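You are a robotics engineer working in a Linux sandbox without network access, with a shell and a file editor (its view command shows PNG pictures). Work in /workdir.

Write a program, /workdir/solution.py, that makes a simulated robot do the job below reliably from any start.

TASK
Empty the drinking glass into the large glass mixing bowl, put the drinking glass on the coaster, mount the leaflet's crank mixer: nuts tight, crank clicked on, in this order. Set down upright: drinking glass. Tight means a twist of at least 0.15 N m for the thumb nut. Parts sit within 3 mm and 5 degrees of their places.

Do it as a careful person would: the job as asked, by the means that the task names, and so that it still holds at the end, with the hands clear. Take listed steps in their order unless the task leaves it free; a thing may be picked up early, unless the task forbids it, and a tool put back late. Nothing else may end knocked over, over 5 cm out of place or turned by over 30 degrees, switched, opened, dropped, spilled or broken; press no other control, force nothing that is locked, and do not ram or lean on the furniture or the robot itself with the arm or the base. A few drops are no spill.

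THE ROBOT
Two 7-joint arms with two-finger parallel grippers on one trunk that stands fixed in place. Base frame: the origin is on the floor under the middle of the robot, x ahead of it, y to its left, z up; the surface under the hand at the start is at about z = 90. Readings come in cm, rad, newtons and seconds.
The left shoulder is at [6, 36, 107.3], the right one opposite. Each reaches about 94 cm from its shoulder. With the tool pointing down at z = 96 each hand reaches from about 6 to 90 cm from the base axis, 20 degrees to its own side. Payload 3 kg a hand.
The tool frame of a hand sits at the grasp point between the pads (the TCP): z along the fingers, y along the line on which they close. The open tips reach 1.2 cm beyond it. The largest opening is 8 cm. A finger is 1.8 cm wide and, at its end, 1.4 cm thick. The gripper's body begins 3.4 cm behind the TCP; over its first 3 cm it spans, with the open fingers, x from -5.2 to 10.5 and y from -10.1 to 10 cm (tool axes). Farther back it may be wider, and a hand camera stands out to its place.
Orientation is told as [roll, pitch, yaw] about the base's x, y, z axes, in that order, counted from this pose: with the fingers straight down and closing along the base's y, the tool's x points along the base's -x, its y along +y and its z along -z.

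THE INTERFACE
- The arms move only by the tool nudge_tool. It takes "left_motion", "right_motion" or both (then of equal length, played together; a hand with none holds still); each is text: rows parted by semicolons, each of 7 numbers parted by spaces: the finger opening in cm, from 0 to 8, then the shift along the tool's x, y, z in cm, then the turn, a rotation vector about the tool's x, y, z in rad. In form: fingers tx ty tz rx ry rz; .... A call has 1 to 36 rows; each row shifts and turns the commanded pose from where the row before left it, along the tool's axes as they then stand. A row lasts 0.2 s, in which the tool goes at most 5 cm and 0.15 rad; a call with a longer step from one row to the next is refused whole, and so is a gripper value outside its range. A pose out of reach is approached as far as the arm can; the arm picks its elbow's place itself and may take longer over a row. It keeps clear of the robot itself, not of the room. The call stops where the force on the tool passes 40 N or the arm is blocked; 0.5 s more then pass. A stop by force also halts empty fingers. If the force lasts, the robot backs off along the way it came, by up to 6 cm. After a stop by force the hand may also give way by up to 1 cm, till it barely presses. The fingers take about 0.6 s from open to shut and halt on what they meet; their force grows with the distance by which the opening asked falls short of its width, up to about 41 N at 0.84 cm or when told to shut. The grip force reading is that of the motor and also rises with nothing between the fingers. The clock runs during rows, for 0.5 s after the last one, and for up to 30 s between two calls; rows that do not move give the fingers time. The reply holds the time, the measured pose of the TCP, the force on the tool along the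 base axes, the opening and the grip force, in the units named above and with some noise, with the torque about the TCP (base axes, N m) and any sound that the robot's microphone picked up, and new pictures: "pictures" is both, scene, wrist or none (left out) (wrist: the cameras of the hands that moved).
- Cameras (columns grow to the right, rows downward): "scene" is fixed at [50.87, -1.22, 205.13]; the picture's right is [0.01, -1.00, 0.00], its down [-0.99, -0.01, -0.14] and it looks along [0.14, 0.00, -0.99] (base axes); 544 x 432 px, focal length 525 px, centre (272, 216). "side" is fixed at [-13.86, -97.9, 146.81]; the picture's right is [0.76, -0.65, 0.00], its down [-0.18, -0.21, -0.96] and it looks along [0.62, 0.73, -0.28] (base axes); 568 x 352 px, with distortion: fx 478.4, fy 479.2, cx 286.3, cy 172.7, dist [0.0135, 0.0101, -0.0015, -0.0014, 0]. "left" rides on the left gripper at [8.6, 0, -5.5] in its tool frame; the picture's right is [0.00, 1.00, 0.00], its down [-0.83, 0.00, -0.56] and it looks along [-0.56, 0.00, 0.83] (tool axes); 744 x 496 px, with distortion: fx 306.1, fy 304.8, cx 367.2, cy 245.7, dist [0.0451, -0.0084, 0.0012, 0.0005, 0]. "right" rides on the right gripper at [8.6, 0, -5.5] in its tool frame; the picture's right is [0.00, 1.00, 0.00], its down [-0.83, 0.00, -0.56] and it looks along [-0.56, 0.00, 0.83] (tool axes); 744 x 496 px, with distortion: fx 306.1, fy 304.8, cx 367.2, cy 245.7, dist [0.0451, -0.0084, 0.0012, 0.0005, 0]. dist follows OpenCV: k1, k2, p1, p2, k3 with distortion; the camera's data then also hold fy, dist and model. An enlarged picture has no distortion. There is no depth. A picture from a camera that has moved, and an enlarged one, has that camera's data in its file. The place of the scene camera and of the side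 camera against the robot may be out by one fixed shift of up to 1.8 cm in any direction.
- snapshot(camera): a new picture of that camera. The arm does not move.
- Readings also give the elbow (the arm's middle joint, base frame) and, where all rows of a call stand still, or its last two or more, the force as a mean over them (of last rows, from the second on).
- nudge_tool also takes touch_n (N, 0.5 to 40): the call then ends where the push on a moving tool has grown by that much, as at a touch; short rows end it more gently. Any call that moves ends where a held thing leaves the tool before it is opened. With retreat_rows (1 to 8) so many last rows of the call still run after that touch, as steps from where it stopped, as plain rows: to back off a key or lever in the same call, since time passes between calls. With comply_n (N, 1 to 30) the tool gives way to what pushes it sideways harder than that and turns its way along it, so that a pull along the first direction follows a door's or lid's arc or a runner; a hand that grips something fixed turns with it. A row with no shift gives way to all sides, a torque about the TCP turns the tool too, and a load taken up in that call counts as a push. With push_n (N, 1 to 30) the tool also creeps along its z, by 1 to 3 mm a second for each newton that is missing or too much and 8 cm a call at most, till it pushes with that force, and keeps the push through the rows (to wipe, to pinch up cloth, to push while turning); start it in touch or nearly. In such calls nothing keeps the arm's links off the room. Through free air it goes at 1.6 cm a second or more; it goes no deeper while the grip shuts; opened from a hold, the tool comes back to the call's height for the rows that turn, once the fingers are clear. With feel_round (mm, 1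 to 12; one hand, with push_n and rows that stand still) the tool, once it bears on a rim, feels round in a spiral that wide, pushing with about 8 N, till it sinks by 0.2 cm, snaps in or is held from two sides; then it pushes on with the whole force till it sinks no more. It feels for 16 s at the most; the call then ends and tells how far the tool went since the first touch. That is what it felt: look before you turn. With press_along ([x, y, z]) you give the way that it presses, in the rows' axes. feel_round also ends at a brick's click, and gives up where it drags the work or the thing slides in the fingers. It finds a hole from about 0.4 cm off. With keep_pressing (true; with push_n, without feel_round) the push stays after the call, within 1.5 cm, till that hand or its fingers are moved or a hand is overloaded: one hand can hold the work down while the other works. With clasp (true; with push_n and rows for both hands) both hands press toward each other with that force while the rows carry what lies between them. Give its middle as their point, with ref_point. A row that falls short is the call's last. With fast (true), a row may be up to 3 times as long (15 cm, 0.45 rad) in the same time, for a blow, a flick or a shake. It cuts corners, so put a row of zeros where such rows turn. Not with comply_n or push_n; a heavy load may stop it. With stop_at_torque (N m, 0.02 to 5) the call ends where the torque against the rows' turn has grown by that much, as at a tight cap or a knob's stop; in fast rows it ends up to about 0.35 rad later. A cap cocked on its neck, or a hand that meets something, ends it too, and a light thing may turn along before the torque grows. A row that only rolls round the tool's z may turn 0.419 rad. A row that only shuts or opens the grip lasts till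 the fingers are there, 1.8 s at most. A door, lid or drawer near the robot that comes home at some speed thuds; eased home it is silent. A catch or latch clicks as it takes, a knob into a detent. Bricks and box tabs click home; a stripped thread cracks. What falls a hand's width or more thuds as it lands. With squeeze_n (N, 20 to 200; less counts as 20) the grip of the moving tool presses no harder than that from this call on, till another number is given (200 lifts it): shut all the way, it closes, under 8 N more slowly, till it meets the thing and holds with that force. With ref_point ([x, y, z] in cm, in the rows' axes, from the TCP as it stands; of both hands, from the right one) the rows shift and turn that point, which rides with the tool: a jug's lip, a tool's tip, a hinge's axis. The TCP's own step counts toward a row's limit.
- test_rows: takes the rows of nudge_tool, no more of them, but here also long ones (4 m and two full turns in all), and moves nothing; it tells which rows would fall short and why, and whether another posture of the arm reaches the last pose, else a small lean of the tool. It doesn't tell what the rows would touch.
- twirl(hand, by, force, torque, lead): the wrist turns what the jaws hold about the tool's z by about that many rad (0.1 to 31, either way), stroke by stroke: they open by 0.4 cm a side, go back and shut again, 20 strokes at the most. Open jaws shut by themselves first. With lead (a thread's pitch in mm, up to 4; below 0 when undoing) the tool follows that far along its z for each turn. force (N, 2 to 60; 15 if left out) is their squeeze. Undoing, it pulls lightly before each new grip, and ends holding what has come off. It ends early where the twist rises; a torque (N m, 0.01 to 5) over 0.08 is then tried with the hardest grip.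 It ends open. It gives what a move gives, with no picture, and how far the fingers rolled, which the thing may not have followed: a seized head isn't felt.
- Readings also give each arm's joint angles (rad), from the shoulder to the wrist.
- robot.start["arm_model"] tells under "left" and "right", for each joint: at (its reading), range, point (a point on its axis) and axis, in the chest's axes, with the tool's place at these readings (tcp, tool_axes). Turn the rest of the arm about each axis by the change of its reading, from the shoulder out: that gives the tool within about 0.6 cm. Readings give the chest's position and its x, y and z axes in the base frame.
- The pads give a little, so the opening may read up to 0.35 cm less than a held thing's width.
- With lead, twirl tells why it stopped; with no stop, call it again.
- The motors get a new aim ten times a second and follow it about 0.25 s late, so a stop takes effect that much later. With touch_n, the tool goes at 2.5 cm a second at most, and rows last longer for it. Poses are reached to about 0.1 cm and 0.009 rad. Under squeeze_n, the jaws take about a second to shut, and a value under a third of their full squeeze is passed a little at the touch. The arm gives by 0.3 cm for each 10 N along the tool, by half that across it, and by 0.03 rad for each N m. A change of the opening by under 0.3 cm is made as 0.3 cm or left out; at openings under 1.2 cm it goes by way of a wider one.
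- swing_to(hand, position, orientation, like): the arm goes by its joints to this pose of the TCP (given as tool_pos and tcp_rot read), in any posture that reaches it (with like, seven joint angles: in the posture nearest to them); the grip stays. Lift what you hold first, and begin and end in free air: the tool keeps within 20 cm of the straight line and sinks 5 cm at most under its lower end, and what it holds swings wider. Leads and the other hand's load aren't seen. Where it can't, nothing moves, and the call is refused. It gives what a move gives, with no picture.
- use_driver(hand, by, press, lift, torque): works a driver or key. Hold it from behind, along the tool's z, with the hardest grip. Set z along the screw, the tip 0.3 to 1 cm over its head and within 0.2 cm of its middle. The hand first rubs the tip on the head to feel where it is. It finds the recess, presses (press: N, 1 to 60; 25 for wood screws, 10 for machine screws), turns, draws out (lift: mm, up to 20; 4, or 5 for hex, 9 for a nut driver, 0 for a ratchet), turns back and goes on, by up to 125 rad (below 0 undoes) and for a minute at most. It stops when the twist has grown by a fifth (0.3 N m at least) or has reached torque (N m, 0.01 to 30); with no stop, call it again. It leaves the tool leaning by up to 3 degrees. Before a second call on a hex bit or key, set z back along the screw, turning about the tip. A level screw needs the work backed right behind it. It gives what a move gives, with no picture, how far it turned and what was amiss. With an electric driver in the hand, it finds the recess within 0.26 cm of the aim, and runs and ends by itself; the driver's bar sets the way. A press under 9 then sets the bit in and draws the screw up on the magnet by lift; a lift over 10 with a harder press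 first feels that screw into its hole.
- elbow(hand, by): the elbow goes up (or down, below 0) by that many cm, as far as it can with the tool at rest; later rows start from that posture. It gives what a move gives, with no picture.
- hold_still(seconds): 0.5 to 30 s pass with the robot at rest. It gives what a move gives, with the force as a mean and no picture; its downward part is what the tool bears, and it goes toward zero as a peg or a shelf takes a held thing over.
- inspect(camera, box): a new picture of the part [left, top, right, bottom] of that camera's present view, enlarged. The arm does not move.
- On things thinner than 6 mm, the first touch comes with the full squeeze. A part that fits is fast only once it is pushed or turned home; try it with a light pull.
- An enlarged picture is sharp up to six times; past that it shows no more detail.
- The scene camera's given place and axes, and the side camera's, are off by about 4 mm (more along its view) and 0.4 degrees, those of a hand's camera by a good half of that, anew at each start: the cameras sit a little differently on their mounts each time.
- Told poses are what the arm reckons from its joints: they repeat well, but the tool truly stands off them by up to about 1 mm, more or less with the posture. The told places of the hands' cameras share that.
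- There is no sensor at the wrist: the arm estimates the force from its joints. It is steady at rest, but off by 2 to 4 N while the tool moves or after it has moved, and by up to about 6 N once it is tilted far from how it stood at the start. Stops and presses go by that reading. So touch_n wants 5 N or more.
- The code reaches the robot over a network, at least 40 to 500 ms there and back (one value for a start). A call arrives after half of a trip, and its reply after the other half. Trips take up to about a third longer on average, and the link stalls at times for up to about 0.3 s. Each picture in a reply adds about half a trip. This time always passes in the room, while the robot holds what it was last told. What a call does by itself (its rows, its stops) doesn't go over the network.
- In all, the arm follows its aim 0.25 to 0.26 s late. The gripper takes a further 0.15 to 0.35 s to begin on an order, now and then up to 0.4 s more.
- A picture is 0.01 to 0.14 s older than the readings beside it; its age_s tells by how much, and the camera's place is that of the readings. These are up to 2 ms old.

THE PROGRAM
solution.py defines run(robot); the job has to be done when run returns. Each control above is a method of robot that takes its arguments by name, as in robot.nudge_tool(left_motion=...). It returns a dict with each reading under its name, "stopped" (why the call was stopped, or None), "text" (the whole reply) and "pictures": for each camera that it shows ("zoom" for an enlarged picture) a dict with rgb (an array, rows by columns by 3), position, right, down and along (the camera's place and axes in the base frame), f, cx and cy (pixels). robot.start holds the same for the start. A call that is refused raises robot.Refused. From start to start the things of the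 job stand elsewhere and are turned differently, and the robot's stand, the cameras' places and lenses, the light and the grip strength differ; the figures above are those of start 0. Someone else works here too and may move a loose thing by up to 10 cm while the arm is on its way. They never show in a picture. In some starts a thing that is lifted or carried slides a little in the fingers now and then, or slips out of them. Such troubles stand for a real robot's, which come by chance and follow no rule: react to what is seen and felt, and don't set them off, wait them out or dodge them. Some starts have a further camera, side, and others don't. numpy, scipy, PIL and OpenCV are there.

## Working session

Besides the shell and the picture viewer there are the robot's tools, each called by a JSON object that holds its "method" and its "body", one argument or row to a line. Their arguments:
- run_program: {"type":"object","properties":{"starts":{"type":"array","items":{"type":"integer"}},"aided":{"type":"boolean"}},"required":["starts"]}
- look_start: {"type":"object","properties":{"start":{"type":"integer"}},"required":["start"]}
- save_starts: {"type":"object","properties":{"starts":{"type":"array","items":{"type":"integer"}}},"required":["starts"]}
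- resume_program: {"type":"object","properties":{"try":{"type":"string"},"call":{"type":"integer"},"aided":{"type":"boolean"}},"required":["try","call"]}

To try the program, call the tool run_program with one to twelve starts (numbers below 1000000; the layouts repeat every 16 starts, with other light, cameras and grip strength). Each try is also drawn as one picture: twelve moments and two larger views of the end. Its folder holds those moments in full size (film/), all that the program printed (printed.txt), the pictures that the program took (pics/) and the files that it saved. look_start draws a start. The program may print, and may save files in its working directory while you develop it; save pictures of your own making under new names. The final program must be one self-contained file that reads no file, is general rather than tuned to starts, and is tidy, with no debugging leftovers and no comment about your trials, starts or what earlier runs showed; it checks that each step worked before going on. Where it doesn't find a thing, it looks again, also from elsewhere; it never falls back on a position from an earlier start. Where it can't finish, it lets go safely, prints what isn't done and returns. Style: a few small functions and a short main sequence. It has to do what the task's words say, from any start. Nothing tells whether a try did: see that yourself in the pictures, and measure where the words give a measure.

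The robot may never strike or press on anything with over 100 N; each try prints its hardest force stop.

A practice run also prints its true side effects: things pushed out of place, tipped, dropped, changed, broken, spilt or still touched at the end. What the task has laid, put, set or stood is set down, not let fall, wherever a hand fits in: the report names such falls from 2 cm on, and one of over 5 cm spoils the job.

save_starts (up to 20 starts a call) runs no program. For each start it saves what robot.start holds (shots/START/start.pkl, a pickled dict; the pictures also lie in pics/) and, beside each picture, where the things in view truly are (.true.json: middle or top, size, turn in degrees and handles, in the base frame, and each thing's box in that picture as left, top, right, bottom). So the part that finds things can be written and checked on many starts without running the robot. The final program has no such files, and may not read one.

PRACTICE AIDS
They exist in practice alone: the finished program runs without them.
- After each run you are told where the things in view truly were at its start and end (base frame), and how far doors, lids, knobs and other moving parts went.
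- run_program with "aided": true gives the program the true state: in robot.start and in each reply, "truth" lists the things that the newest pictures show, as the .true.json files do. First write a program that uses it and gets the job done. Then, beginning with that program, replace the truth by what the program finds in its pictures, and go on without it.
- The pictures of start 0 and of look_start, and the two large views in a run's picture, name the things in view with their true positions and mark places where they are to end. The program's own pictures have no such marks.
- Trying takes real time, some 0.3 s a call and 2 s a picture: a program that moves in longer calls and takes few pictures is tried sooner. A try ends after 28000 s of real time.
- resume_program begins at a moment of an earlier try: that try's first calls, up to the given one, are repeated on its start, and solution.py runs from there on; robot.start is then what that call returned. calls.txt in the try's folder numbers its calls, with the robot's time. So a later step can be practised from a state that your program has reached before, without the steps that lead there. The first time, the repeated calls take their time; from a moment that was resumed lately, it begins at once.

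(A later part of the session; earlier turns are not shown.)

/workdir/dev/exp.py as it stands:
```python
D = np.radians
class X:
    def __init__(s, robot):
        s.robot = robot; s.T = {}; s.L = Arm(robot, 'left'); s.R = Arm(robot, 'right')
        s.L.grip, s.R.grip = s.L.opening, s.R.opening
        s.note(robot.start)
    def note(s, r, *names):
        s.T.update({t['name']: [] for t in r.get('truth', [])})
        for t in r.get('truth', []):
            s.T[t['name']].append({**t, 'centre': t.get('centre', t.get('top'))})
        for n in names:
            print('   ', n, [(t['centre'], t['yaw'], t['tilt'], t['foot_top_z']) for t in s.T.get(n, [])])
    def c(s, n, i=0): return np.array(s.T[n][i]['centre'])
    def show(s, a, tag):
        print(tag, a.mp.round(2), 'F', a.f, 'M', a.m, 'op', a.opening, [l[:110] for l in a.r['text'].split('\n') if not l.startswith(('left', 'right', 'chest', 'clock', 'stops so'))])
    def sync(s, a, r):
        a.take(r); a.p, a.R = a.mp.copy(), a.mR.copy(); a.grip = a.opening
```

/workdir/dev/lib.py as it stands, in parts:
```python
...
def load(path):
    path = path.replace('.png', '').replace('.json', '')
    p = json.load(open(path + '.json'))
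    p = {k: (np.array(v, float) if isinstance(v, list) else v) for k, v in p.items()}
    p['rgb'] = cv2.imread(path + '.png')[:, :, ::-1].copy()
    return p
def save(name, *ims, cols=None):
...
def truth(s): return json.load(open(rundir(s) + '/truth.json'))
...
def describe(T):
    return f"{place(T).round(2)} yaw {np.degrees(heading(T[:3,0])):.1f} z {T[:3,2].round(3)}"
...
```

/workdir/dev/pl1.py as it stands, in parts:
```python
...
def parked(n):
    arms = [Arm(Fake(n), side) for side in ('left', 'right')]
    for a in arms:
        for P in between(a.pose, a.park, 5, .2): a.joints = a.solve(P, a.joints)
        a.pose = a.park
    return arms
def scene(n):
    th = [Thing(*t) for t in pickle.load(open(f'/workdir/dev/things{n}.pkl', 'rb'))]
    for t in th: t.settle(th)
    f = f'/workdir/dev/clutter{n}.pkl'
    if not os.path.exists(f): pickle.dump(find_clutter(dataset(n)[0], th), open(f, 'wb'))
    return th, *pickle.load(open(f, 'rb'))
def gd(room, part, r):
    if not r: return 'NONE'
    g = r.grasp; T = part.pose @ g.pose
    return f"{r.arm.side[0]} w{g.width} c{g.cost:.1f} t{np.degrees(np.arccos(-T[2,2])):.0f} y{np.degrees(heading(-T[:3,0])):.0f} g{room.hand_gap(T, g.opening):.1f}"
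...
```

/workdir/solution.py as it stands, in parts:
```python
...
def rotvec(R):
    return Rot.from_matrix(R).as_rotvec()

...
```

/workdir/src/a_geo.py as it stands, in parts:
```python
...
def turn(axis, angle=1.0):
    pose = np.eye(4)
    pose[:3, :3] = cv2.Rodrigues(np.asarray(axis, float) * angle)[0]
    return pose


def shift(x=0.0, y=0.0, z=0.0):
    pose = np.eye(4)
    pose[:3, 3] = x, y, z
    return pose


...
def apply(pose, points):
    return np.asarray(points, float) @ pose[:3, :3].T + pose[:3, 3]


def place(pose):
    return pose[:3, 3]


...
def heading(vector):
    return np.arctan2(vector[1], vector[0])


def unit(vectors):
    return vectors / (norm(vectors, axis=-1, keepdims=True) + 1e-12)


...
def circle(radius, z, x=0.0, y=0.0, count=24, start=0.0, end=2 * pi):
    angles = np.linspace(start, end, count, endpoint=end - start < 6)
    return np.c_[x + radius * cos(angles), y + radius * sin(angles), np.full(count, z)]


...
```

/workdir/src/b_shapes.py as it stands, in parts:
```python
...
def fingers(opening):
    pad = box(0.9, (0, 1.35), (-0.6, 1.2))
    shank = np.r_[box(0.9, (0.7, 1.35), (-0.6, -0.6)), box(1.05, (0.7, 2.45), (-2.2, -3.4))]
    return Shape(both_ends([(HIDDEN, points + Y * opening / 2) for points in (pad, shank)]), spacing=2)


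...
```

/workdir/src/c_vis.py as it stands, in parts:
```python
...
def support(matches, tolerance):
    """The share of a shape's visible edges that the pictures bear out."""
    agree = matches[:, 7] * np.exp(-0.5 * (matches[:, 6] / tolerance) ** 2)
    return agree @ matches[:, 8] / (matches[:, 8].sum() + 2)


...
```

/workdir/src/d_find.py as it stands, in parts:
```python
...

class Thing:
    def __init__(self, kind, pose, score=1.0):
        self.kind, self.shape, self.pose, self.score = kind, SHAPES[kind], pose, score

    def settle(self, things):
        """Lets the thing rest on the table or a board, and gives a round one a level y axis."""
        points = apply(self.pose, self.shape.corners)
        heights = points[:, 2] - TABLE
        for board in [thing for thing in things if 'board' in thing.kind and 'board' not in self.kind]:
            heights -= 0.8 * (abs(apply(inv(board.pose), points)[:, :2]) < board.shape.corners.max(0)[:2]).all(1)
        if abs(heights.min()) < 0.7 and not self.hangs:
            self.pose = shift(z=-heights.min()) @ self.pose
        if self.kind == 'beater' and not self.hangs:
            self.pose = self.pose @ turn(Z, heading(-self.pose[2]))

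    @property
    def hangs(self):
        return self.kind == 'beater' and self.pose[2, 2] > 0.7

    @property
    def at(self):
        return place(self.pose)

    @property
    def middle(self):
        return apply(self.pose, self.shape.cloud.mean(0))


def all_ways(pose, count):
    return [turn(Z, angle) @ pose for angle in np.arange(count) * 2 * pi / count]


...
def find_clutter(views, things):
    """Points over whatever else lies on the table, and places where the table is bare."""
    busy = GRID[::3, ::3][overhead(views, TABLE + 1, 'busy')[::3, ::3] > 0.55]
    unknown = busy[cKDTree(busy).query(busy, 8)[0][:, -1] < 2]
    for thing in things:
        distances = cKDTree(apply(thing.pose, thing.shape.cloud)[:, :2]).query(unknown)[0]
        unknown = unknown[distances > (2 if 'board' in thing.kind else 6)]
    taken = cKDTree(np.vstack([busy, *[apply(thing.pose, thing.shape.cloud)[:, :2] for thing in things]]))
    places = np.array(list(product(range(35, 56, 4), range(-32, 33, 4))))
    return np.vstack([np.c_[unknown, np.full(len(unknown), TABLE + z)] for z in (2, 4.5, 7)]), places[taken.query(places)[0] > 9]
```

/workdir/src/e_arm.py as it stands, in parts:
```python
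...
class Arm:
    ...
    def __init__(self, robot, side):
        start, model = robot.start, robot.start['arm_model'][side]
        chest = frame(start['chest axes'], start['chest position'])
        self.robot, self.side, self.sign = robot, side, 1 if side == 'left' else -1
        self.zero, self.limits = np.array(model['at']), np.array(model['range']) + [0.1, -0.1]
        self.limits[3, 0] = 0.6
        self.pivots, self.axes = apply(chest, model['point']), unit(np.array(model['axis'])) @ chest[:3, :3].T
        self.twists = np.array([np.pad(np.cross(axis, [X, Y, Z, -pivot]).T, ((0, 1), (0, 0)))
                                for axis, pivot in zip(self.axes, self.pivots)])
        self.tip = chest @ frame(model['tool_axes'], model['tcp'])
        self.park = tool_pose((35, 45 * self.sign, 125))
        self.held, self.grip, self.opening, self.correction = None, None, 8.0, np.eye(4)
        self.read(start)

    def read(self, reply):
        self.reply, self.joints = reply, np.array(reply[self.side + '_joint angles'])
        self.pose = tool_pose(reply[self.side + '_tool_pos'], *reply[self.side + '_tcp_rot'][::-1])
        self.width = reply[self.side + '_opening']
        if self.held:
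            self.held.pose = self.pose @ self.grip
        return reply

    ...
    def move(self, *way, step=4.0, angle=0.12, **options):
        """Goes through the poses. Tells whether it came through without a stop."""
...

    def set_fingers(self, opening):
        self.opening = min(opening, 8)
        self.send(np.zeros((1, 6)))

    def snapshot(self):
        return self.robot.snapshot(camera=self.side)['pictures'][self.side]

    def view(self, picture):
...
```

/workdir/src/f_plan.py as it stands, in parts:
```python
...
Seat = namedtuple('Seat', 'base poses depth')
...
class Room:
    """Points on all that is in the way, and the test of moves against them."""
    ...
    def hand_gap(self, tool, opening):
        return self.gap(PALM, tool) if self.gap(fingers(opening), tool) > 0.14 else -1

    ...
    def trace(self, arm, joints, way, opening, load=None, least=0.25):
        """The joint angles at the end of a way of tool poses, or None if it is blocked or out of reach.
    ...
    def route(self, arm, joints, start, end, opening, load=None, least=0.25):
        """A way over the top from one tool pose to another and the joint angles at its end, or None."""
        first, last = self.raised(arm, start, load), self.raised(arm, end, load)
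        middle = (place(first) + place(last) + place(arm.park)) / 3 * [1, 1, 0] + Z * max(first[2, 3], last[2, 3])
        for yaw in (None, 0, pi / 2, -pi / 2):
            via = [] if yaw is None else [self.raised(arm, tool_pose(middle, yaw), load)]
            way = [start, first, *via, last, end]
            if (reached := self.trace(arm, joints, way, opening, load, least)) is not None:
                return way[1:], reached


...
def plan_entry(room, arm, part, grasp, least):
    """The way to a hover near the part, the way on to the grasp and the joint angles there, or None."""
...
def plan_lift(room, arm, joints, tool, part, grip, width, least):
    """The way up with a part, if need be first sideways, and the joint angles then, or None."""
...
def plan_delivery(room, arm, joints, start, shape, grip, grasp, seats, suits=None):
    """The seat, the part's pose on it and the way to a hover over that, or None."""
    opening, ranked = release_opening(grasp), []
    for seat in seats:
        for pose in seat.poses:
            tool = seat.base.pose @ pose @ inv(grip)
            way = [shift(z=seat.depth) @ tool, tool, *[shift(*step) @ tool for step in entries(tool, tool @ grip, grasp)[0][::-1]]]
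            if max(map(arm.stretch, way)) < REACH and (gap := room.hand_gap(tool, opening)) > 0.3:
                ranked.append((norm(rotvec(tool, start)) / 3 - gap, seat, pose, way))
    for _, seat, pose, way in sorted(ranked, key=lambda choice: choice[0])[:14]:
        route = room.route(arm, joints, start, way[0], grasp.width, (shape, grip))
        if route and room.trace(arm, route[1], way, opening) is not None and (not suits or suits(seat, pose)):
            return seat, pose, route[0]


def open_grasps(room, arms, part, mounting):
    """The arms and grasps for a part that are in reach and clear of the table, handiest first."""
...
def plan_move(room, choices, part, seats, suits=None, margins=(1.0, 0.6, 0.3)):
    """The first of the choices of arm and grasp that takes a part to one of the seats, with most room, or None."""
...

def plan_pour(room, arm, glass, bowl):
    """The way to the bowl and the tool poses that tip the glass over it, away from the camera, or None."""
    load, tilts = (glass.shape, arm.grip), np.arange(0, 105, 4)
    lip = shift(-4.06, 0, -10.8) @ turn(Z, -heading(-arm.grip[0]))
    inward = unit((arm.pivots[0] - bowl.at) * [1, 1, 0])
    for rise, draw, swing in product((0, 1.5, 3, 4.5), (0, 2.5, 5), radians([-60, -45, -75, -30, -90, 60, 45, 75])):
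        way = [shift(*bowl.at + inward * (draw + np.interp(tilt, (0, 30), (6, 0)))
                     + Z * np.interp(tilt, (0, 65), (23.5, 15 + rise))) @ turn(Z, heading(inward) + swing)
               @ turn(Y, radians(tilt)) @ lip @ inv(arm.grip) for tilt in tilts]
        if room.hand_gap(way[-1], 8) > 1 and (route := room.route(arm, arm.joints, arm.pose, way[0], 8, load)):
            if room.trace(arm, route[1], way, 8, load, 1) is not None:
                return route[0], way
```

View /workdir/start0/pics/000_scene.png

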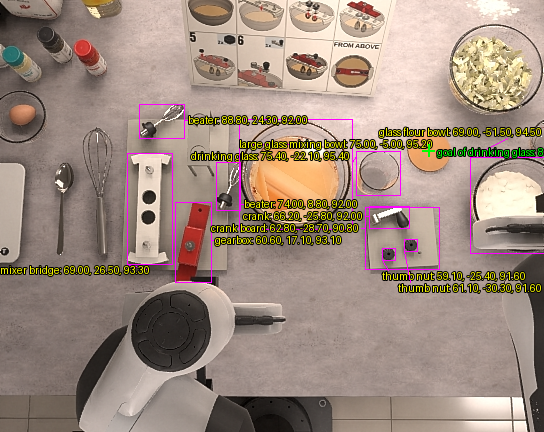

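```bash
cd /workdir/dev && cat > t6.py <<'E'
from pl1 import *
for n in (0,1,2,12):
    th, clutter, places = scene(n); arms = parked(n)
    get = lambda k: [t for t in th if t.kind == k]
    bowl = get('bowl')[0]; part = get('bridge')[0]
    room = Room([t for t in th if t is not part], clutter)
    print(n, describe(part.pose), describe(bowl.pose))
    seats=[Seat(bowl, all_ways(turn(Z, pi / 2) @ shift(z=11.3), 2), 3)]
    for arm, g in open_grasps(room, arms, part, True)[:6]:
        T = part.pose @ g.pose
        e = plan_entry(room, arm, part, g, .3)
        l = e and plan_lift(room, arm, e[2], e[1][-1], part, inv(g.pose), g.width, .3)
        d = l and plan_delivery(room, arm, l[1], l[0][-1], part.shape, inv(g.pose), g, seats)
        print('  ', arm.side, place(g.pose), round(room.gap(PALM, T),2), round(room.gap(fingers(g.opening), T),2), bool(e), bool(l), bool(d))
E
OMP_NUM_THREADS=1 python t6.py
```

```text
0 [68.99 26.5  93.14] yaw 0.1 z [ 0.01  -0.007  1.   ] [75.11 -5.16 90.01] yaw -0.1 z [0.001 0.001 1.   ]
   left [ 0.   0.  -0.1] -0.32 0.92 False False False
   left [ 0.   0.  -0.1] -0.61 0.58 False False False
   left [ 0.   0.  -0.1] -0.32 0.91 False False False
   left [ 0.   0.  -0.1] -0.61 0.58 False False False
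   left [ 0.   0.  -0.1] -0.56 0.72 False False False
   left [-5.   0.  -0.1] -0.45 0.95 False False False
1 [59.01 46.44 93.07] yaw 0.2 z [ 0.002 -0.01   1.   ] [59.07 15.19 90.  ] yaw 0.0 z [0.001 0.    1.   ]
   left [ 0.   0.  -0.1] -0.54 0.87 False False False
   left [ 0.   0.  -0.1] -0.54 0.87 False False False
   left [ 0.   0.  -0.1] -1.12 0.56 False False False
   left [ 0.   0.  -0.1] -0.7 0.67 False False False
   left [ 0.   0.  -0.1] -1.12 0.56 False False False
   left [ 0.   0.  -0.1] -0.7 0.67 False False False
2 [63.79 26.34 93.24] yaw 0.0 z [-0.002  0.05   0.999] [70.08 -5.02 90.  ] yaw -0.0 z [0.001 0.    1.   ]
   left [ 0.   0.  -0.1] -0.61 0.82 False False False
   left [ 0.   0.  -0.1] -0.61 0.82 False False False
   left [ 0.   0.  -0.1] -0.74 0.54 False False False
   left [ 0.   0.  -0.1] -0.74 0.62 False False False
   left [ 0.   0.  -0.1] -0.74 0.54 False False False
   left [ 0.   0.  -0.1] -0.74 0.62 False False False
12 [59.25 36.5  93.1 ] yaw -0.0 z [-0.005 -0.009  1.   ] [65.17  4.97 90.01] yaw 0.1 z [ 0.002 -0.001  1.   ]
   left [ 0.   0.  -0.1] -0.52 0.88 False False False
   left [ 0.   0.  -0.1] -0.52 0.88 False False False
   left [ 0.   0.  -0.1] -0.97 0.56 False False False
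   left [ 0.   0.  -0.1] -0.6 0.7 False False False
   left [ 0.   0.  -0.1] -0.97 0.55 False False False
   left [ 0.   0.  -0.1] -0.6 0.7 False False False
```

```bash
cd /workdir/dev && cat > t7.py <<'E'
from pl1 import *
import collections
S = collections.defaultdict(list)
for n in range(16):
    T = truth(n)
    b = [t for t in T if t['name']=='mixer bridge'][0]; c = np.array(b.get('centre', b.get('top')))
    for t in T:
        p = np.array(t.get('centre', t.get('top')))
        S[t['name']].append((n, (p - c).round(0)[:2].tolist(), p[2], t.get('size')))
for k, v in S.items(): print(k, len(v), v[0], v[-1])
E
OMP_NUM_THREADS=1 python t7.py; cat top.py | head -30
```

```text
drinking glass 16 (0, [6.0, -49.0], np.float64(95.4), [8.2, 8.2, 10.8]) (15, [10.0, -50.0], np.float64(95.4), [8.2, 8.2, 10.8])
large glass mixing bowl 16 (0, [6.0, -32.0], np.float64(95.2), [22.8, 22.8, 10.3]) (15, [6.0, -32.0], np.float64(95.2), [22.8, 22.8, 10.3])
coaster 32 (0, [14.0, -62.0], np.float64(90.5), [8.0, 8.0]) (15, [11.0, -65.0], np.float64(90.3), [9.6, 9.6, 0.6])
mixer bridge 16 (0, [0.0, 0.0], np.float64(93.3), [24.4, 8.7, 5.0]) (15, [0.0, 0.0], np.float64(93.3), [24.4, 8.7, 5.0])
beater 32 (0, [5.0, -18.0], np.float64(92.0), [3.8, 3.8, 11.9]) (15, [-12.0, -22.0], np.float64(91.6), [3.8, 3.8, 11.9])
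gearbox 16 (0, [-8.0, -9.0], np.float64(93.1), [19.2, 4.1, 4.7]) (15, [-3.0, -10.0], np.float64(93.1), [19.2, 4.1, 4.7])
thumb nut 32 (0, [-10.0, -52.0], np.float64(91.6), [2.7, 2.7, 1.6]) (15, [-8.0, -57.0], np.float64(91.6), [2.7, 2.7, 1.6])
crank 16 (0, [-3.0, -52.0], np.float64(92.0), [7.9, 2.4, 4.6]) (15, [-4.0, -56.0], np.float64(93.1), [7.9, 2.4, 4.6])
glass flour bowl 16 (0, [0.0, -78.0], np.float64(94.5), [19.8, 19.8, 9.0]) (15, [0.0, -78.0], np.float64(94.5), [19.8, 19.8, 9.0])
crank board 16 (0, [-6.0, -55.0], np.float64(90.8), [15.0, 13.0, 1.6]) (15, [-7.0, -56.0], np.float64(90.8), [15.0, 13.0, 1.6])
balloon whisk 16 (0, [4.0, 11.0], np.float64(92.2), [28.1, 6.6, 6.3]) (15, [4.0, 11.0], np.float64(92.2), [28.1, 6.6, 6.3])
kitchen scale tare button 7 (0, [-10.0, 31.0], np.float64(91.9), None) (15, [-10.0, 31.0], np.float64(91.9), None)
tablespoon 14 (0, [0.0, 20.0], np.float64(90.9), [20.4, 4.2, 1.8]) (15, [0.0, 20.0], np.float64(90.9), [20.4, 4.2, 1.8])
mixer board 16 (0, [4.0, -6.0], np.float64(95.6), [23.0, 34.0, 11.2]) (15, [4.0, -6.0], np.float64(95.6), [23.0, 34.0, 11.2])
lid 16 (0, [33.0, 14.0], np.float64(99.4), [3.9, 3.9, 1.8]) (15, [36.0, 22.0], np.float64(99.4), [3.9, 3.9, 1.8])
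small glass bowl 3 (0, [20.0, 28.0], np.float64(92.7), [11.9, 11.6, 5.4]) (6, [24.0, 29.0], np.float64(92.7), [11.9, 11.6, 5.4])
mixer leaflet 15 (1, [35.0, -29.0], np.float64(103.3), [42.0, 19.3, 26.5]) (15, [33.0, -28.0], np.float64(103.3), [42.0, 19.3, 26.5])
rubber spatula 5 (1, [-1.0, -96.0], np.float64(90.6), [26.6, 5.4, 1.3]) (10, [-1.0, -96.0], np.float64(90.6), [26.6, 5.4, 1.3])
little glass dish 11 (1, [15.0, -88.0], np.float64(92.3), [9.9, 9.6, 4.6]) (15, [15.0, -88.0], np.float64(92.3), [9.9, 9.6, 4.6])
pastry brush 1 (1, [0.0, -103.0], np.float64(90.6), [20.6, 3.6, 1.1]) (1, [0.0, -103.0], np.float64(90.6), [20.6, 3.6, 1.1])
glass potato bowl 15 (1, [30.0, -74.0], np.float64(94.5), [19.8, 19.8, 9.0]) (15, [30.0, -74.0], np.float64(94.5), [19.8, 19.8, 9.0])
paprika jar 11 (2, [33.0, 14.0], np.float64(95.0), [4.3, 4.3, 10.0]) (15, [33.0, 14.0], np.float64(95.0), [4.3, 4.3, 10.0])
kitchen scale 1 (5, [-1.0, 36.0], np.float64(90.9), [17.0, 22.0, 1.8]) (5, [-1.0, 36.0], np.float64(90.9), [17.0, 22.0, 1.8])
from pl1 import *
def topview(th, hands=(), x0=52, x1=102, y0=-18, y1=50, k=9):
    im = np.full((int((x1-x0)*k), int((y1-y0)*k), 3), 255, np.uint8)
    px = lambda p: (int((y1 - p[1]) * k), int((x1 - p[0]) * k))
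    for v in range(-40, 110, 10):
        cv2.line(im, px((v, y0)), px((v, y1)), (225,)*3); cv2.line(im, px((x0, v)), px((x1, v)), (225,)*3)
        cv2.putText(im, str(v), px((v, y1)), 0, .4, (0,0,0)); cv2.putText(im, str(v), px((x0+.3, v)), 0, .4, (0,0,0))
    pts = np.vstack([np.c_[apply(t.pose, t.shape.cloud), np.full(len(t.shape.cloud), t.kind == 'beater')] for t in th])
    for p in pts[np.argsort(pts[:, 2])]:
        c = (0, 0, 0) if p[3] else (200, 200, 200) if p[2] < 91.2 else (0, 170, 0) if p[2] < 95.5 else (255, 140, 0) if p[2] < 102 else (255, 0, 255)
        cv2.circle(im, px(p), 1, c, -1)
    for T, op in hands:
        for p in apply(T, np.r_[PALM.cloud, fingers(op).cloud]):
            if p[2] < 103: cv2.circle(im, px(p), 1, (0, 0, 255), -1)
    for s in (36, -36): cv2.circle(im, px((6, s)), int(79.7 * k), (0, 180, 255), 1)
    return im
if __name__ == '__main__':
    ims = []
    for n in (1, 2, 7, 8, 10, 11, 13, 0, 9):
        th = [Thing(*t) for t in pickle.load(open(f'things{n}.pkl', 'rb'))]
        im = topview(th); cv2.putText(im, str(n), (30, 30), 0, 1, (255, 0, 0), 2); ims.append(im)
    save('m', *ims, cols=3)
```

```bash
cd /workdir/dev && cat > t7.py <<'E'
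from pl1 import *
ims=[]
for n in (0,1,2,5,9,14):
    th, clutter, places = scene(n)
    k=4; im = np.full((90*k, 144*k, 3), 255, np.uint8)
    px = lambda p: (int((72 - p[1]) * k), int((116 - p[0]) * k))
    for t in th:
        for p in apply(t.pose, t.shape.cloud): cv2.circle(im, px(p), 0, (150,150,150), -1)
    u = clutter[clutter[:,2]==92]
    cnt = np.array([len(x) for x in cKDTree(u).query_ball_point(u, 3.5)])
    for p, c in zip(u, cnt): cv2.circle(im, px(p), 1, (255,0,0) if c > 38 else (0,160,0) if c > 28 else (0,0,255), -1)
    for p in places: cv2.circle(im, px(p), 2, (255,160,0), -1)
    ims.append(im)
save('m', *ims, cols=2)
E
OMP_NUM_THREADS=1 python t7.py
```

```text
(no output)
```

View /workdir/pics/m.png

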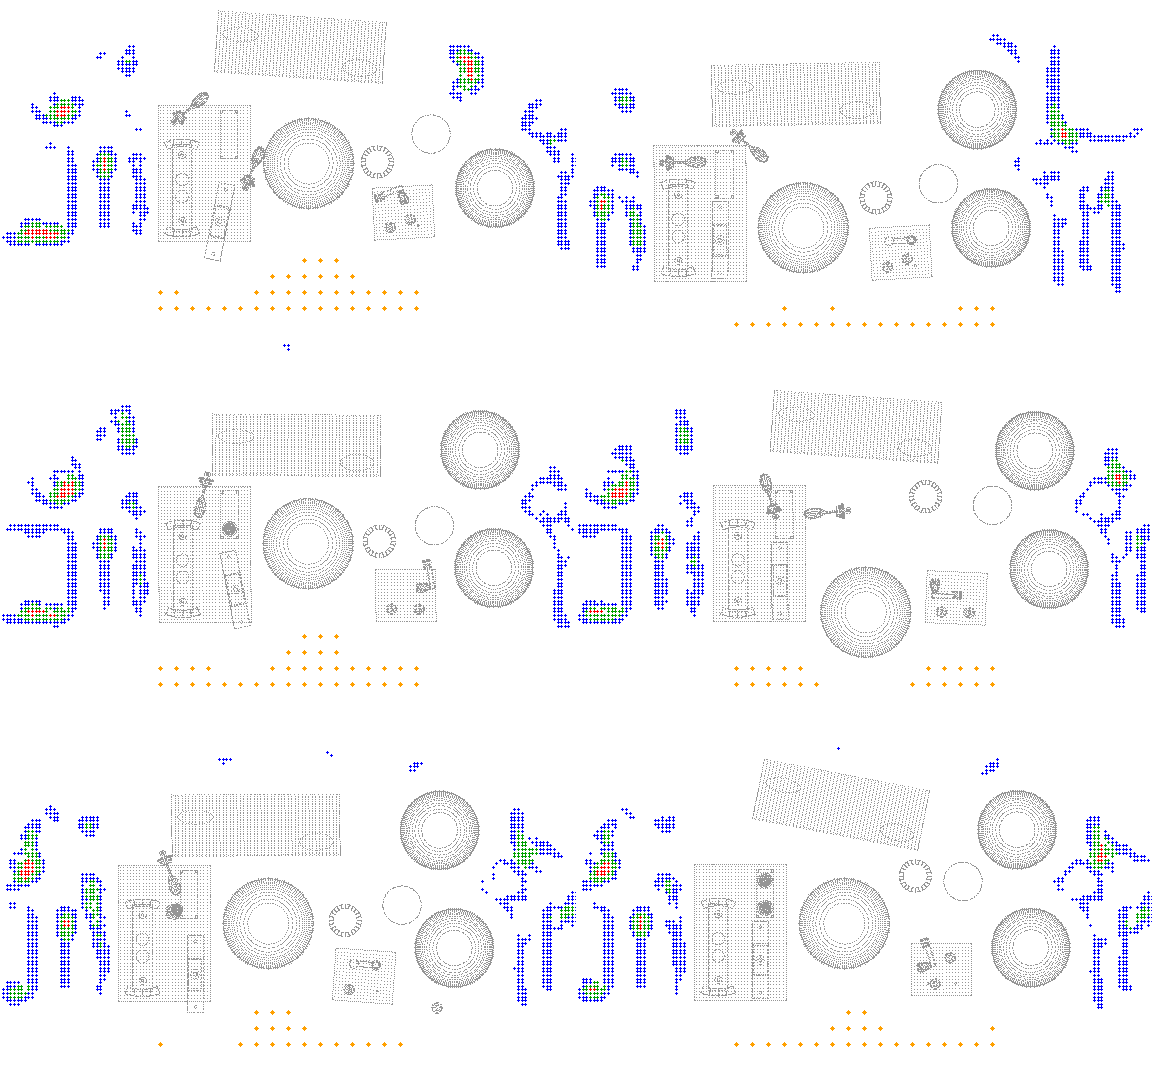

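```bash
cd /workdir && python - <<'E'
import re
p='src/d_find.py'; s=open(p).read()
s=s.replace("for z in (2, 4.5, 7)]","for z in (2, 5.2)]"); open(p,'w').write(s)
import json
T=json.load(open('runs/005_start0/truth.json'))
for t in T[:12]: print(t)
E
rm dev/clutter*.pkl; cd dev; (OMP_NUM_THREADS=1 python pl1.py 0 1 2 3 4 5 6 7 > o1.txt 2>&1 &) ; OMP_NUM_THREADS=1 python pl1.py 8 9 10 11 12 13 14 15 > o2.txt 2>&1; sleep 20; cat o1.txt o2.txt; cat ../runs/012_start12/calls.txt | tail -12 | cut -c1-250; cat ../runs/013_start12/printed.txt | tail -20 | cut -c1-400
```

```text
{'name': 'drinking glass', 'centre': [75.4, -22.1, 95.4], 'size': [8.2, 8.2, 10.8], 'yaw': -91.0, 'tilt': 0, 'foot_top_z': [90.0, 100.8]}
{'name': 'large glass mixing bowl', 'centre': [75.0, -5.0, 95.2], 'size': [22.8, 22.8, 10.3], 'yaw': -90.0, 'tilt': 0, 'foot_top_z': [90.0, 100.3]}
{'name': 'coaster', 'top': [82.5, -35.5, 90.5], 'size': [8.0, 8.0], 'yaw': -105.0}
{'name': 'mixer bridge', 'centre': [69.0, 26.5, 93.3], 'size': [24.4, 8.7, 5.0], 'yaw': 0.0, 'tilt': 0, 'foot_top_z': [90.8, 95.8]}
{'name': 'beater', 'centre': [74.0, 8.8, 92.0], 'size': [3.8, 3.8, 11.9], 'yaw': 107.0, 'tilt': 81, 'foot_top_z': [88.8, 95.2]}
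{'name': 'beater', 'centre': [88.8, 24.3, 92.0], 'size': [3.8, 3.8, 11.9], 'yaw': -138.0, 'tilt': 81, 'foot_top_z': [88.8, 95.2]}
{'name': 'gearbox', 'centre': [60.6, 17.1, 93.1], 'size': [19.2, 4.1, 4.7], 'yaw': 169.0, 'tilt': 0, 'foot_top_z': [90.8, 95.5]}
{'name': 'thumb nut', 'centre': [59.1, -25.4, 91.6], 'size': [2.7, 2.7, 1.6], 'yaw': -87.0, 'tilt': 0, 'foot_top_z': [90.8, 92.4]}
{'name': 'thumb nut', 'centre': [61.1, -30.3, 91.6], 'size': [2.7, 2.7, 1.6], 'yaw': 165.0, 'tilt': 0, 'foot_top_z': [90.8, 92.4]}
{'name': 'crank', 'centre': [66.2, -25.8, 92.0], 'size': [7.9, 2.4, 4.6], 'yaw': -70.0, 'tilt': 82, 'foot_top_z': [90.3, 93.8]}
{'name': 'glass flour bowl', 'centre': [69.0, -51.5, 94.5], 'size': [19.8, 19.8, 9.0], 'yaw': -70.0, 'tilt': 0, 'foot_top_z': [90.0, 99.0]}
{'name': 'crank board', 'centre': [62.8, -28.7, 90.8], 'size': [15.0, 13.0, 1.6], 'yaw': -87.0, 'tilt': 0, 'foot_top_z': [90.0, 91.6]}
0 beater: STAGE0 l w1.4 c0.5 t26 y159 g0.7 3s | gear: l w4 c0.1 t15 y-11 g1.5 0s | nut: STAGE0 r w2.65 c0.0 t0 y-1 g1.5 2s | crank: STAGE0 r w2.35 c0.1 t16 y19 g1.5 0s
1 beater: STAGE0 l w3.7 c0.1 t3 y-89 g1.5 1s | beater: STAGE0 l w2.8 c0.4 t17 y-121 g1.1 0s | gear: l w1 c0.5 t1 y-30 g1.2 0s
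2 beater: STAGE0 l w2.8 c1.2 t27 y-57 g1.1 2s | gear: l w1 c0.5 t1 y-4 g1.1 0s | crank: STAGE0 r w2.35 c0.1 t15 y-80 g1.5 0s
3 beater: STAGE0 l w2.8 c0.3 t15 y-55 g1.0 0s | beater: STAGE0 r w1.8 c0.7 t7 y-160 g1.1 1s | gear: l w4 c0.0 t0 y-0 g1.2 0s | crank: STAGE0 r w2.35 c0.1 t17 y18 g1.5 0s
4 gear: l w4 c0.1 t16 y-1 g1.2 0s | nut: l w2.65 c0.0 t0 y20 g1.5 6s | crank: STAGE0 r w2.35 c0.1 t14 y-34 g1.5 0s
5 beater: STAGE0 l w1.8 c0.7 t49 y113 g1.3 2s | gear: l w4 c0.0 t1 y0 g1.2 0s | crank: STAGE1 r w1.1 c0.3 t30 y-90 g1.3 5s
6 beater: STAGE0 l w2.8 c0.3 t1 y5 g1.4 0s | gear: l w4 c0.0 t1 y-1 g1.5 0s | crank: STAGE0 r w2.35 c0.0 t17 y29 g1.5 0s
7 beater: STAGE0 l w2.8 c0.9 t10 y-118 g0.6 2s | gear: l w4 c0.0 t0 y-6 g1.5 0s
8 gear: l w4 c0.0 t0 y9 g1.5 0s | crank: STAGE0 r w2.35 c0.0 t14 y-91 g0.9 2s
9 beater: STAGE0 l w3.7 c0.5 t10 y10 g1.3 1s | gear: l w4 c0.0 t1 y0 g1.5 0s
10 beater: STAGE0 l w1.8 c0.8 t35 y75 g1.5 2s | beater: STAGE0 NONE 3s | gear: l w4 c0.0 t1 y-0 g1.2 0s | crank: STAGE1 r w2.35 c0.0 t8 y25 g1.5 4s
11 beater: STAGE0 l w2.8 c0.3 t14 y104 g1.5 0s | gear: l w1 c0.5 t1 y-15 g1.3 0s | crank: STAGE1 r w2.35 c0.0 t0 y-26 g1.5 3s
12 gear: l w1 c0.5 t1 y-26 g1.5 0s | crank: STAGE0 r w2.35 c0.0 t15 y-97 g1.5 0s
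13 beater: STAGE0 r w2.8 c0.6 t48 y-70 g1.5 7s | gear: r w4 c0.0 t1 y-54 g1.5 0s
14 gear: l w4 c0.0 t1 y-0 g1.3 0s | crank: STAGE1 r w2.35 c0.0 t2 y-74 g1.5 3s
15 beater: STAGE0 l w2.8 c0.3 t12 y-46 g1.4 0s | gear: l w4 c0.0 t1 y-0 g1.4 0s
116 403.7 s nudge_tool
117 405.4 s nudge_tool
118 407.1 s nudge_tool
119 408.9 s nudge_tool
120 410.6 s nudge_tool
121 412.3 s nudge_tool
122 414.1 s nudge_tool
123 415.8 s nudge_tool
124 417.5 s nudge_tool
125 419.2 s nudge_tool
126 420.9 s nudge_tool
127 422.7 s nudge_tool
set [ 34.95 -26.67  93.47] F [-1.7  0.1  3.6] M [-0.36 -0.7  -0.07] op 2.27 ['stopped in row 13 (right hand): the force on the tool changed by as much as was asked; the commanded pose now ']
    crank [([36.4, -24.3, 92.3], -130.0, 1, [90.0, 94.7])]
    crank [([36.4, -24.3, 92.3], -130.0, 0, [90.0, 94.6])]
shut [ 38.23 -22.14  91.47] F [-1.9  1.1  0. ] M [-0.12 -0.32  0.07] op 2.13 []
    crank [([65.2, 1.9, 114.5], -91.0, 1, [112.2, 116.9])]
    gearbox [([65.0, 4.9, 104.3], -90.0, 0, [102.0, 106.7])]
set [ 65.08   4.9  107.9 ] F [0.6 0.5 0.6] M [-0.13 -0.16  0.12] op 2.13 ['stopped in row 11 (right hand): the force on the tool changed by as much as was asked; the commanded pose now ']
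    crank [([65.1, 2.0, 108.6], -91.0, 0, [106.3, 111.0])]
push 10 [ 65.12   4.85 107.03] F [-1.9  0.9  9.3] M [-0.04 -0.29  0.11] op 2.13 []
    crank [([65.1, 1.9, 107.8], -91.0, 0, [105.5, 110.1])]
push 16 [ 65.12   4.84 107.02] F [-2.6  0.9 16.2] M [-0.01 -0.25  0.11] op 2.13 []
    crank [([65.1, 1.9, 107.8], -91.0, 0, [105.5, 110.1])]
push 22 [ 65.13   4.84 107.  ] F [-3.1  0.8 21.5] M [ 0.01 -0.24  0.11] op 2.13 []
    crank [([65.1, 1.9, 107.8], -91.0, 0, [105.5, 110.1])]
push 30 [ 65.09   4.85 106.89] F [-3.8  1.2 29.8] M [-0.12 -0.12  0.14] op 2.13 ['heard: snap']
    crank [([65.1, 2.0, 107.7], -91.0, 0, [105.4, 110.0])]
pull [ 65.23   4.84 106.89] F [ 0.7  0.3 14.5] M [ 0.16 -0.26  0.  ] op 2.13 []
    crank [([65.2, 1.9, 107.7], -91.0, 0, [105.4, 110.0])]
    gearbox [([65.3, 4.8, 104.3], -90.0, 0, [102.0, 106.7])]
dict_keys(['stopped', 'text', 'clock', 'left_tool_pos', 'left_tcp_rot', 'left_ft_force', 'left_moment', 'left_opening', 'left_finger_force', 'left_joint angles', 'left_elbow', 'right_tool_pos', 'right_tcp_rot', 'right_ft_force', 'right_moment', 'right_opening', 'right_finger_force', 'right_joint angles', 'right_elbow', "right joints allow a turn about the tool's z of", 'chest position', 'chest axe
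```

```bash
cd /workdir && python - <<'E'
p='src/d_find.py'; s=open(p).read()
old=s[s.index("class Thing:"):s.index("    @property\n    def hangs")]
new='''class Thing:
    """base: the thing on which it has been seated, if any."""

    def __init__(self, kind, pose, score=1.0):
        self.kind, self.shape, self.pose, self.score, self.base = kind, SHAPES[kind], pose, score, None

    def settle(self, things):
        """Lets the thing rest on the table or a board, and gives a lying beater a level y axis."""
        if self.kind != 'beater' and self.pose[2, 2] > 0.994:
            self.pose = shift(*self.at) @ turn(Z, heading(self.pose[:3, 0]))
        points = apply(self.pose, self.shape.corners)
        heights = points[:, 2] - TABLE
        for board in [thing for thing in things if 'board' in thing.kind and 'board' not in self.kind]:
            heights -= 0.8 * (abs(apply(inv(board.pose), points)[:, :2]) < board.shape.corners.max(0)[:2]).all(1)
        if abs(heights.min()) < 0.7 and not self.hangs:
            self.pose = shift(z=-heights.min()) @ self.pose
        if self.kind == 'beater' and not self.hangs:
            self.pose = self.pose @ turn(Z, heading(-self.pose[2]))

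    def refit(self, views, doubt, screens, axes=None, guess=None):
        """The pose near the known one that suits the views, and its support. A round thing keeps its spin."""
        guess = self.pose if guess is None else guess
        pose, score = fit(self.shape, guess, views, doubt, axes=axes, screens=screens)
        return pose @ turn(Z, rotvec(inv(pose) @ guess)[2] * (self.kind in ROUND)), score

    def distance(self, pose):
        """How far the thing is from a pose, at its farthest corner."""
        return norm(apply(self.pose, self.shape.corners) - apply(pose, self.shape.corners), axis=1).max()

'''
s=s.replace(old,new)
s=s.replace("class Thing:","ROUND = ('beater', 'nut', 'glass', 'bowl', 'side bowl', 'coaster')\n\n\nclass Thing:",1)
open(p,'w').write(s)

p='src/e_arm.py'; s=open(p).read()
s=s.replace("self.held, self.grip, self.opening, self.correction = None, None, 8.0, np.eye(4)","self.held = self.grasp = self.grip = None\n        self.opening, self.correction = 8.0, np.eye(4)")
s=s.replace('''    def set_fingers(self, opening):''','''    def feel(self, *way, step=0.25):
        """Goes gently through the poses, up to a touch. Tells how far short of the last one it stopped."""
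        self.move(*way, step=step, angle=0.03, touch_n=6)
        return norm(place(self.pose) - place(way[-1]))

    def set_fingers(self, opening):''')
s=s.replace('''    def snapshot(self):
        return self.robot.snapshot(camera=self.side)['pictures'][self.side]
''','''    @property
    def load(self):
        return self.held and (self.held.shape, self.grip)

    def snapshot(self):
        return self.robot.snapshot(camera=self.side)['pictures'][self.side]
''')
open(p,'w').write(s)

p='src/f_plan.py'; s=open(p).read()
s=s.replace('''        """A way over the top from one tool pose to another and the joint angles at its end, or None."""
''','''        """A way from one tool pose to another, over the top if they are far apart, and the joint angles then, or None."""
        if norm(place(end) - place(start)) < 4 and norm(rotvec(end, start)) < 0.3:
            if (reached := self.trace(arm, joints, [start, end], opening, load, least)) is not None:
                return [end], reached
''')
s=s.replace("(not suits or suits(seat, pose))","(not suits or suits(arm, grip, seat.base.pose @ pose))")
old=s[s.index("def plan_pour"):]
new='''def plan_pour(room, arm, grip, bowl):
    """The way to the bowl and the tool poses that tip the glass over it, away from the camera, or None."""
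    load, tilts = (SHAPES['glass'], grip), np.arange(0, 109, 4)
    lip = shift(-4.06, 0, -10.8) @ turn(Z, -heading(-grip[0]))
    inward = unit((arm.pivots[0] - bowl.at) * [1, 1, 0])
    for rise, draw, swing in product((0, 1.5, 3, 4.5), (0, 2.5, 5), radians([-60, -45, -75, -30, -90, 60, 45, 75])):
        way = [shift(*bowl.at + inward * (draw + np.interp(tilt, (0, 30), (6, 0)))
                     + Z * np.interp(tilt, (0, 65), (23.5, 15 + rise))) @ turn(Z, heading(inward) + swing)
               @ turn(Y, radians(tilt)) @ lip @ inv(grip) for tilt in tilts]
        if room.hand_gap(way[-1], 8) > 1 and (route := room.route(arm, arm.joints, arm.pose, way[0], 8, load)):
            if room.trace(arm, route[1], way, 8, load, 1) is not None:
                return route[0], way
'''
s=s.replace(old,new)
open(p,'w').write(s)
E
cat > dev/t8.py <<'E'
from pl1 import *
for n in range(16):
    th, clutter, places = scene(n); arms = parked(n)
    get = lambda k: [t for t in th if t.kind == k]
    bowl = get('bowl')[0]; part = get('glass')[0]
    room = Room([t for t in th if t is not part], clutter); t0=time.time()
    r = plan_move(room, open_grasps(room, arms, part, True), part, [Seat(get('coaster')[0], all_ways(shift(z=.6), 24), 2)], lambda arm, grip, pose: plan_pour(room, arm, grip, bowl))
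    p = plan_pour(room, r.arm, inv(r.grasp.pose), bowl)
    G = p[1][-1] @ inv(r.grasp.pose); lip = apply(G, circle(4.06, 10.8)); lip = lip[lip[:,2].argmin()]
    print(n, gd(room, part, r), 'lip', (lip - bowl.at).round(1), 'yaw0 %.0f' % np.degrees(heading(-p[1][0][:3,0])), 'tool', place(p[1][-1]).round(0), p[1][-1][:3,2].round(2), '%.0fs' % (time.time()-t0))
E
cd dev && OMP_NUM_THREADS=1 python t8.py; grep -n "lip\|pour" exp.py ../runs/008_start12/solution.py | head -20
```

```text
0 r w7.8 c0.0 t0 y-30 g1.2 lip [-4.6 -2.  15. ] yaw0 144 tool [ 72.  -8. 110.] [ 0.77 -0.56  0.31] 0s
1 r w7.8 c0.0 t0 y0 g1.2 lip [-1.8 -1.7 15. ] yaw0 179 tool [ 59.  13. 110.] [ 0.95 -0.02  0.31] 0s
2 r w7.8 c0.0 t0 y-15 g1.2 lip [-2.3 -1.1 15. ] yaw0 161 tool [ 69.  -7. 110.] [ 0.9  -0.31  0.31] 0s
3 r w7.8 c0.1 t6 y-75 g1.5 lip [-2.2 -1.3 16.5] yaw0 166 tool [ 74.   3. 111.] [ 0.88 -0.23  0.41] 1s
4 r w7.8 c0.0 t0 y-0 g1.2 lip [-2.  -1.6 15. ] yaw0 174 tool [ 69.  13. 110.] [ 0.95 -0.11  0.31] 0s
5 r w7.8 c0.0 t0 y0 g1.5 lip [-2.  -1.5 15. ] yaw0 172 tool [ 52.  -2. 110.] [ 0.94 -0.13  0.31] 0s
6 r w7.8 c0.0 t0 y-0 g1.2 lip [-2.3 -1.1 15. ] yaw0 161 tool [ 69.  -6. 110.] [ 0.9  -0.31  0.31] 0s
7 r w7.8 c0.0 t0 y-0 g1.5 lip [-2.2 -1.2 15. ] yaw0 164 tool [ 63.  -5. 110.] [ 0.91 -0.26  0.31] 0s
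8 r w7.8 c0.0 t0 y0 g1.2 lip [-2.1 -1.4 15. ] yaw0 170 tool [ 64.   3. 110.] [ 0.94 -0.17  0.31] 0s
9 r w7.8 c0.0 t0 y0 g1.2 lip [-2.1 -1.4 15. ] yaw0 170 tool [ 64.   3. 110.] [ 0.94 -0.17  0.31] 0s
10 r w7.8 c0.0 t0 y-0 g1.2 lip [-2.1 -1.3 15. ] yaw0 168 tool [ 69.   3. 110.] [ 0.93 -0.2   0.31] 0s
11 r w7.8 c0.0 t0 y-0 g1.2 lip [-2.2 -1.2 15. ] yaw0 164 tool [ 69.  -2. 110.] [ 0.92 -0.26  0.31] 0s
12 r w7.8 c0.0 t0 y0 g1.2 lip [-2.1 -1.4 15. ] yaw0 170 tool [ 64.   3. 110.] [ 0.94 -0.17  0.31] 0s
13 r w7.8 c0.0 t0 y0 g1.5 lip [-1.9 -1.6 15. ] yaw0 174 tool [ 50.  -2. 110.] [ 0.95 -0.1   0.31] 0s
14 r w7.8 c0.0 t0 y0 g1.5 lip [-2.1 -1.4 15. ] yaw0 170 tool [ 64.   3. 110.] [ 0.94 -0.17  0.31] 0s
15 r w7.8 c0.0 t0 y-0 g1.2 lip [-2.1 -1.3 15. ] yaw0 166 tool [ 64.  -2. 110.] [ 0.92 -0.22  0.31] 0s
../runs/008_start12/solution.py:124:            w = np.clip(room / 0.5, 0.05, 1)
../runs/008_start12/solution.py:126:            q = np.clip(q + dq, s.lim[:, 0] + 0.05, s.lim[:, 1] - 0.05)
```

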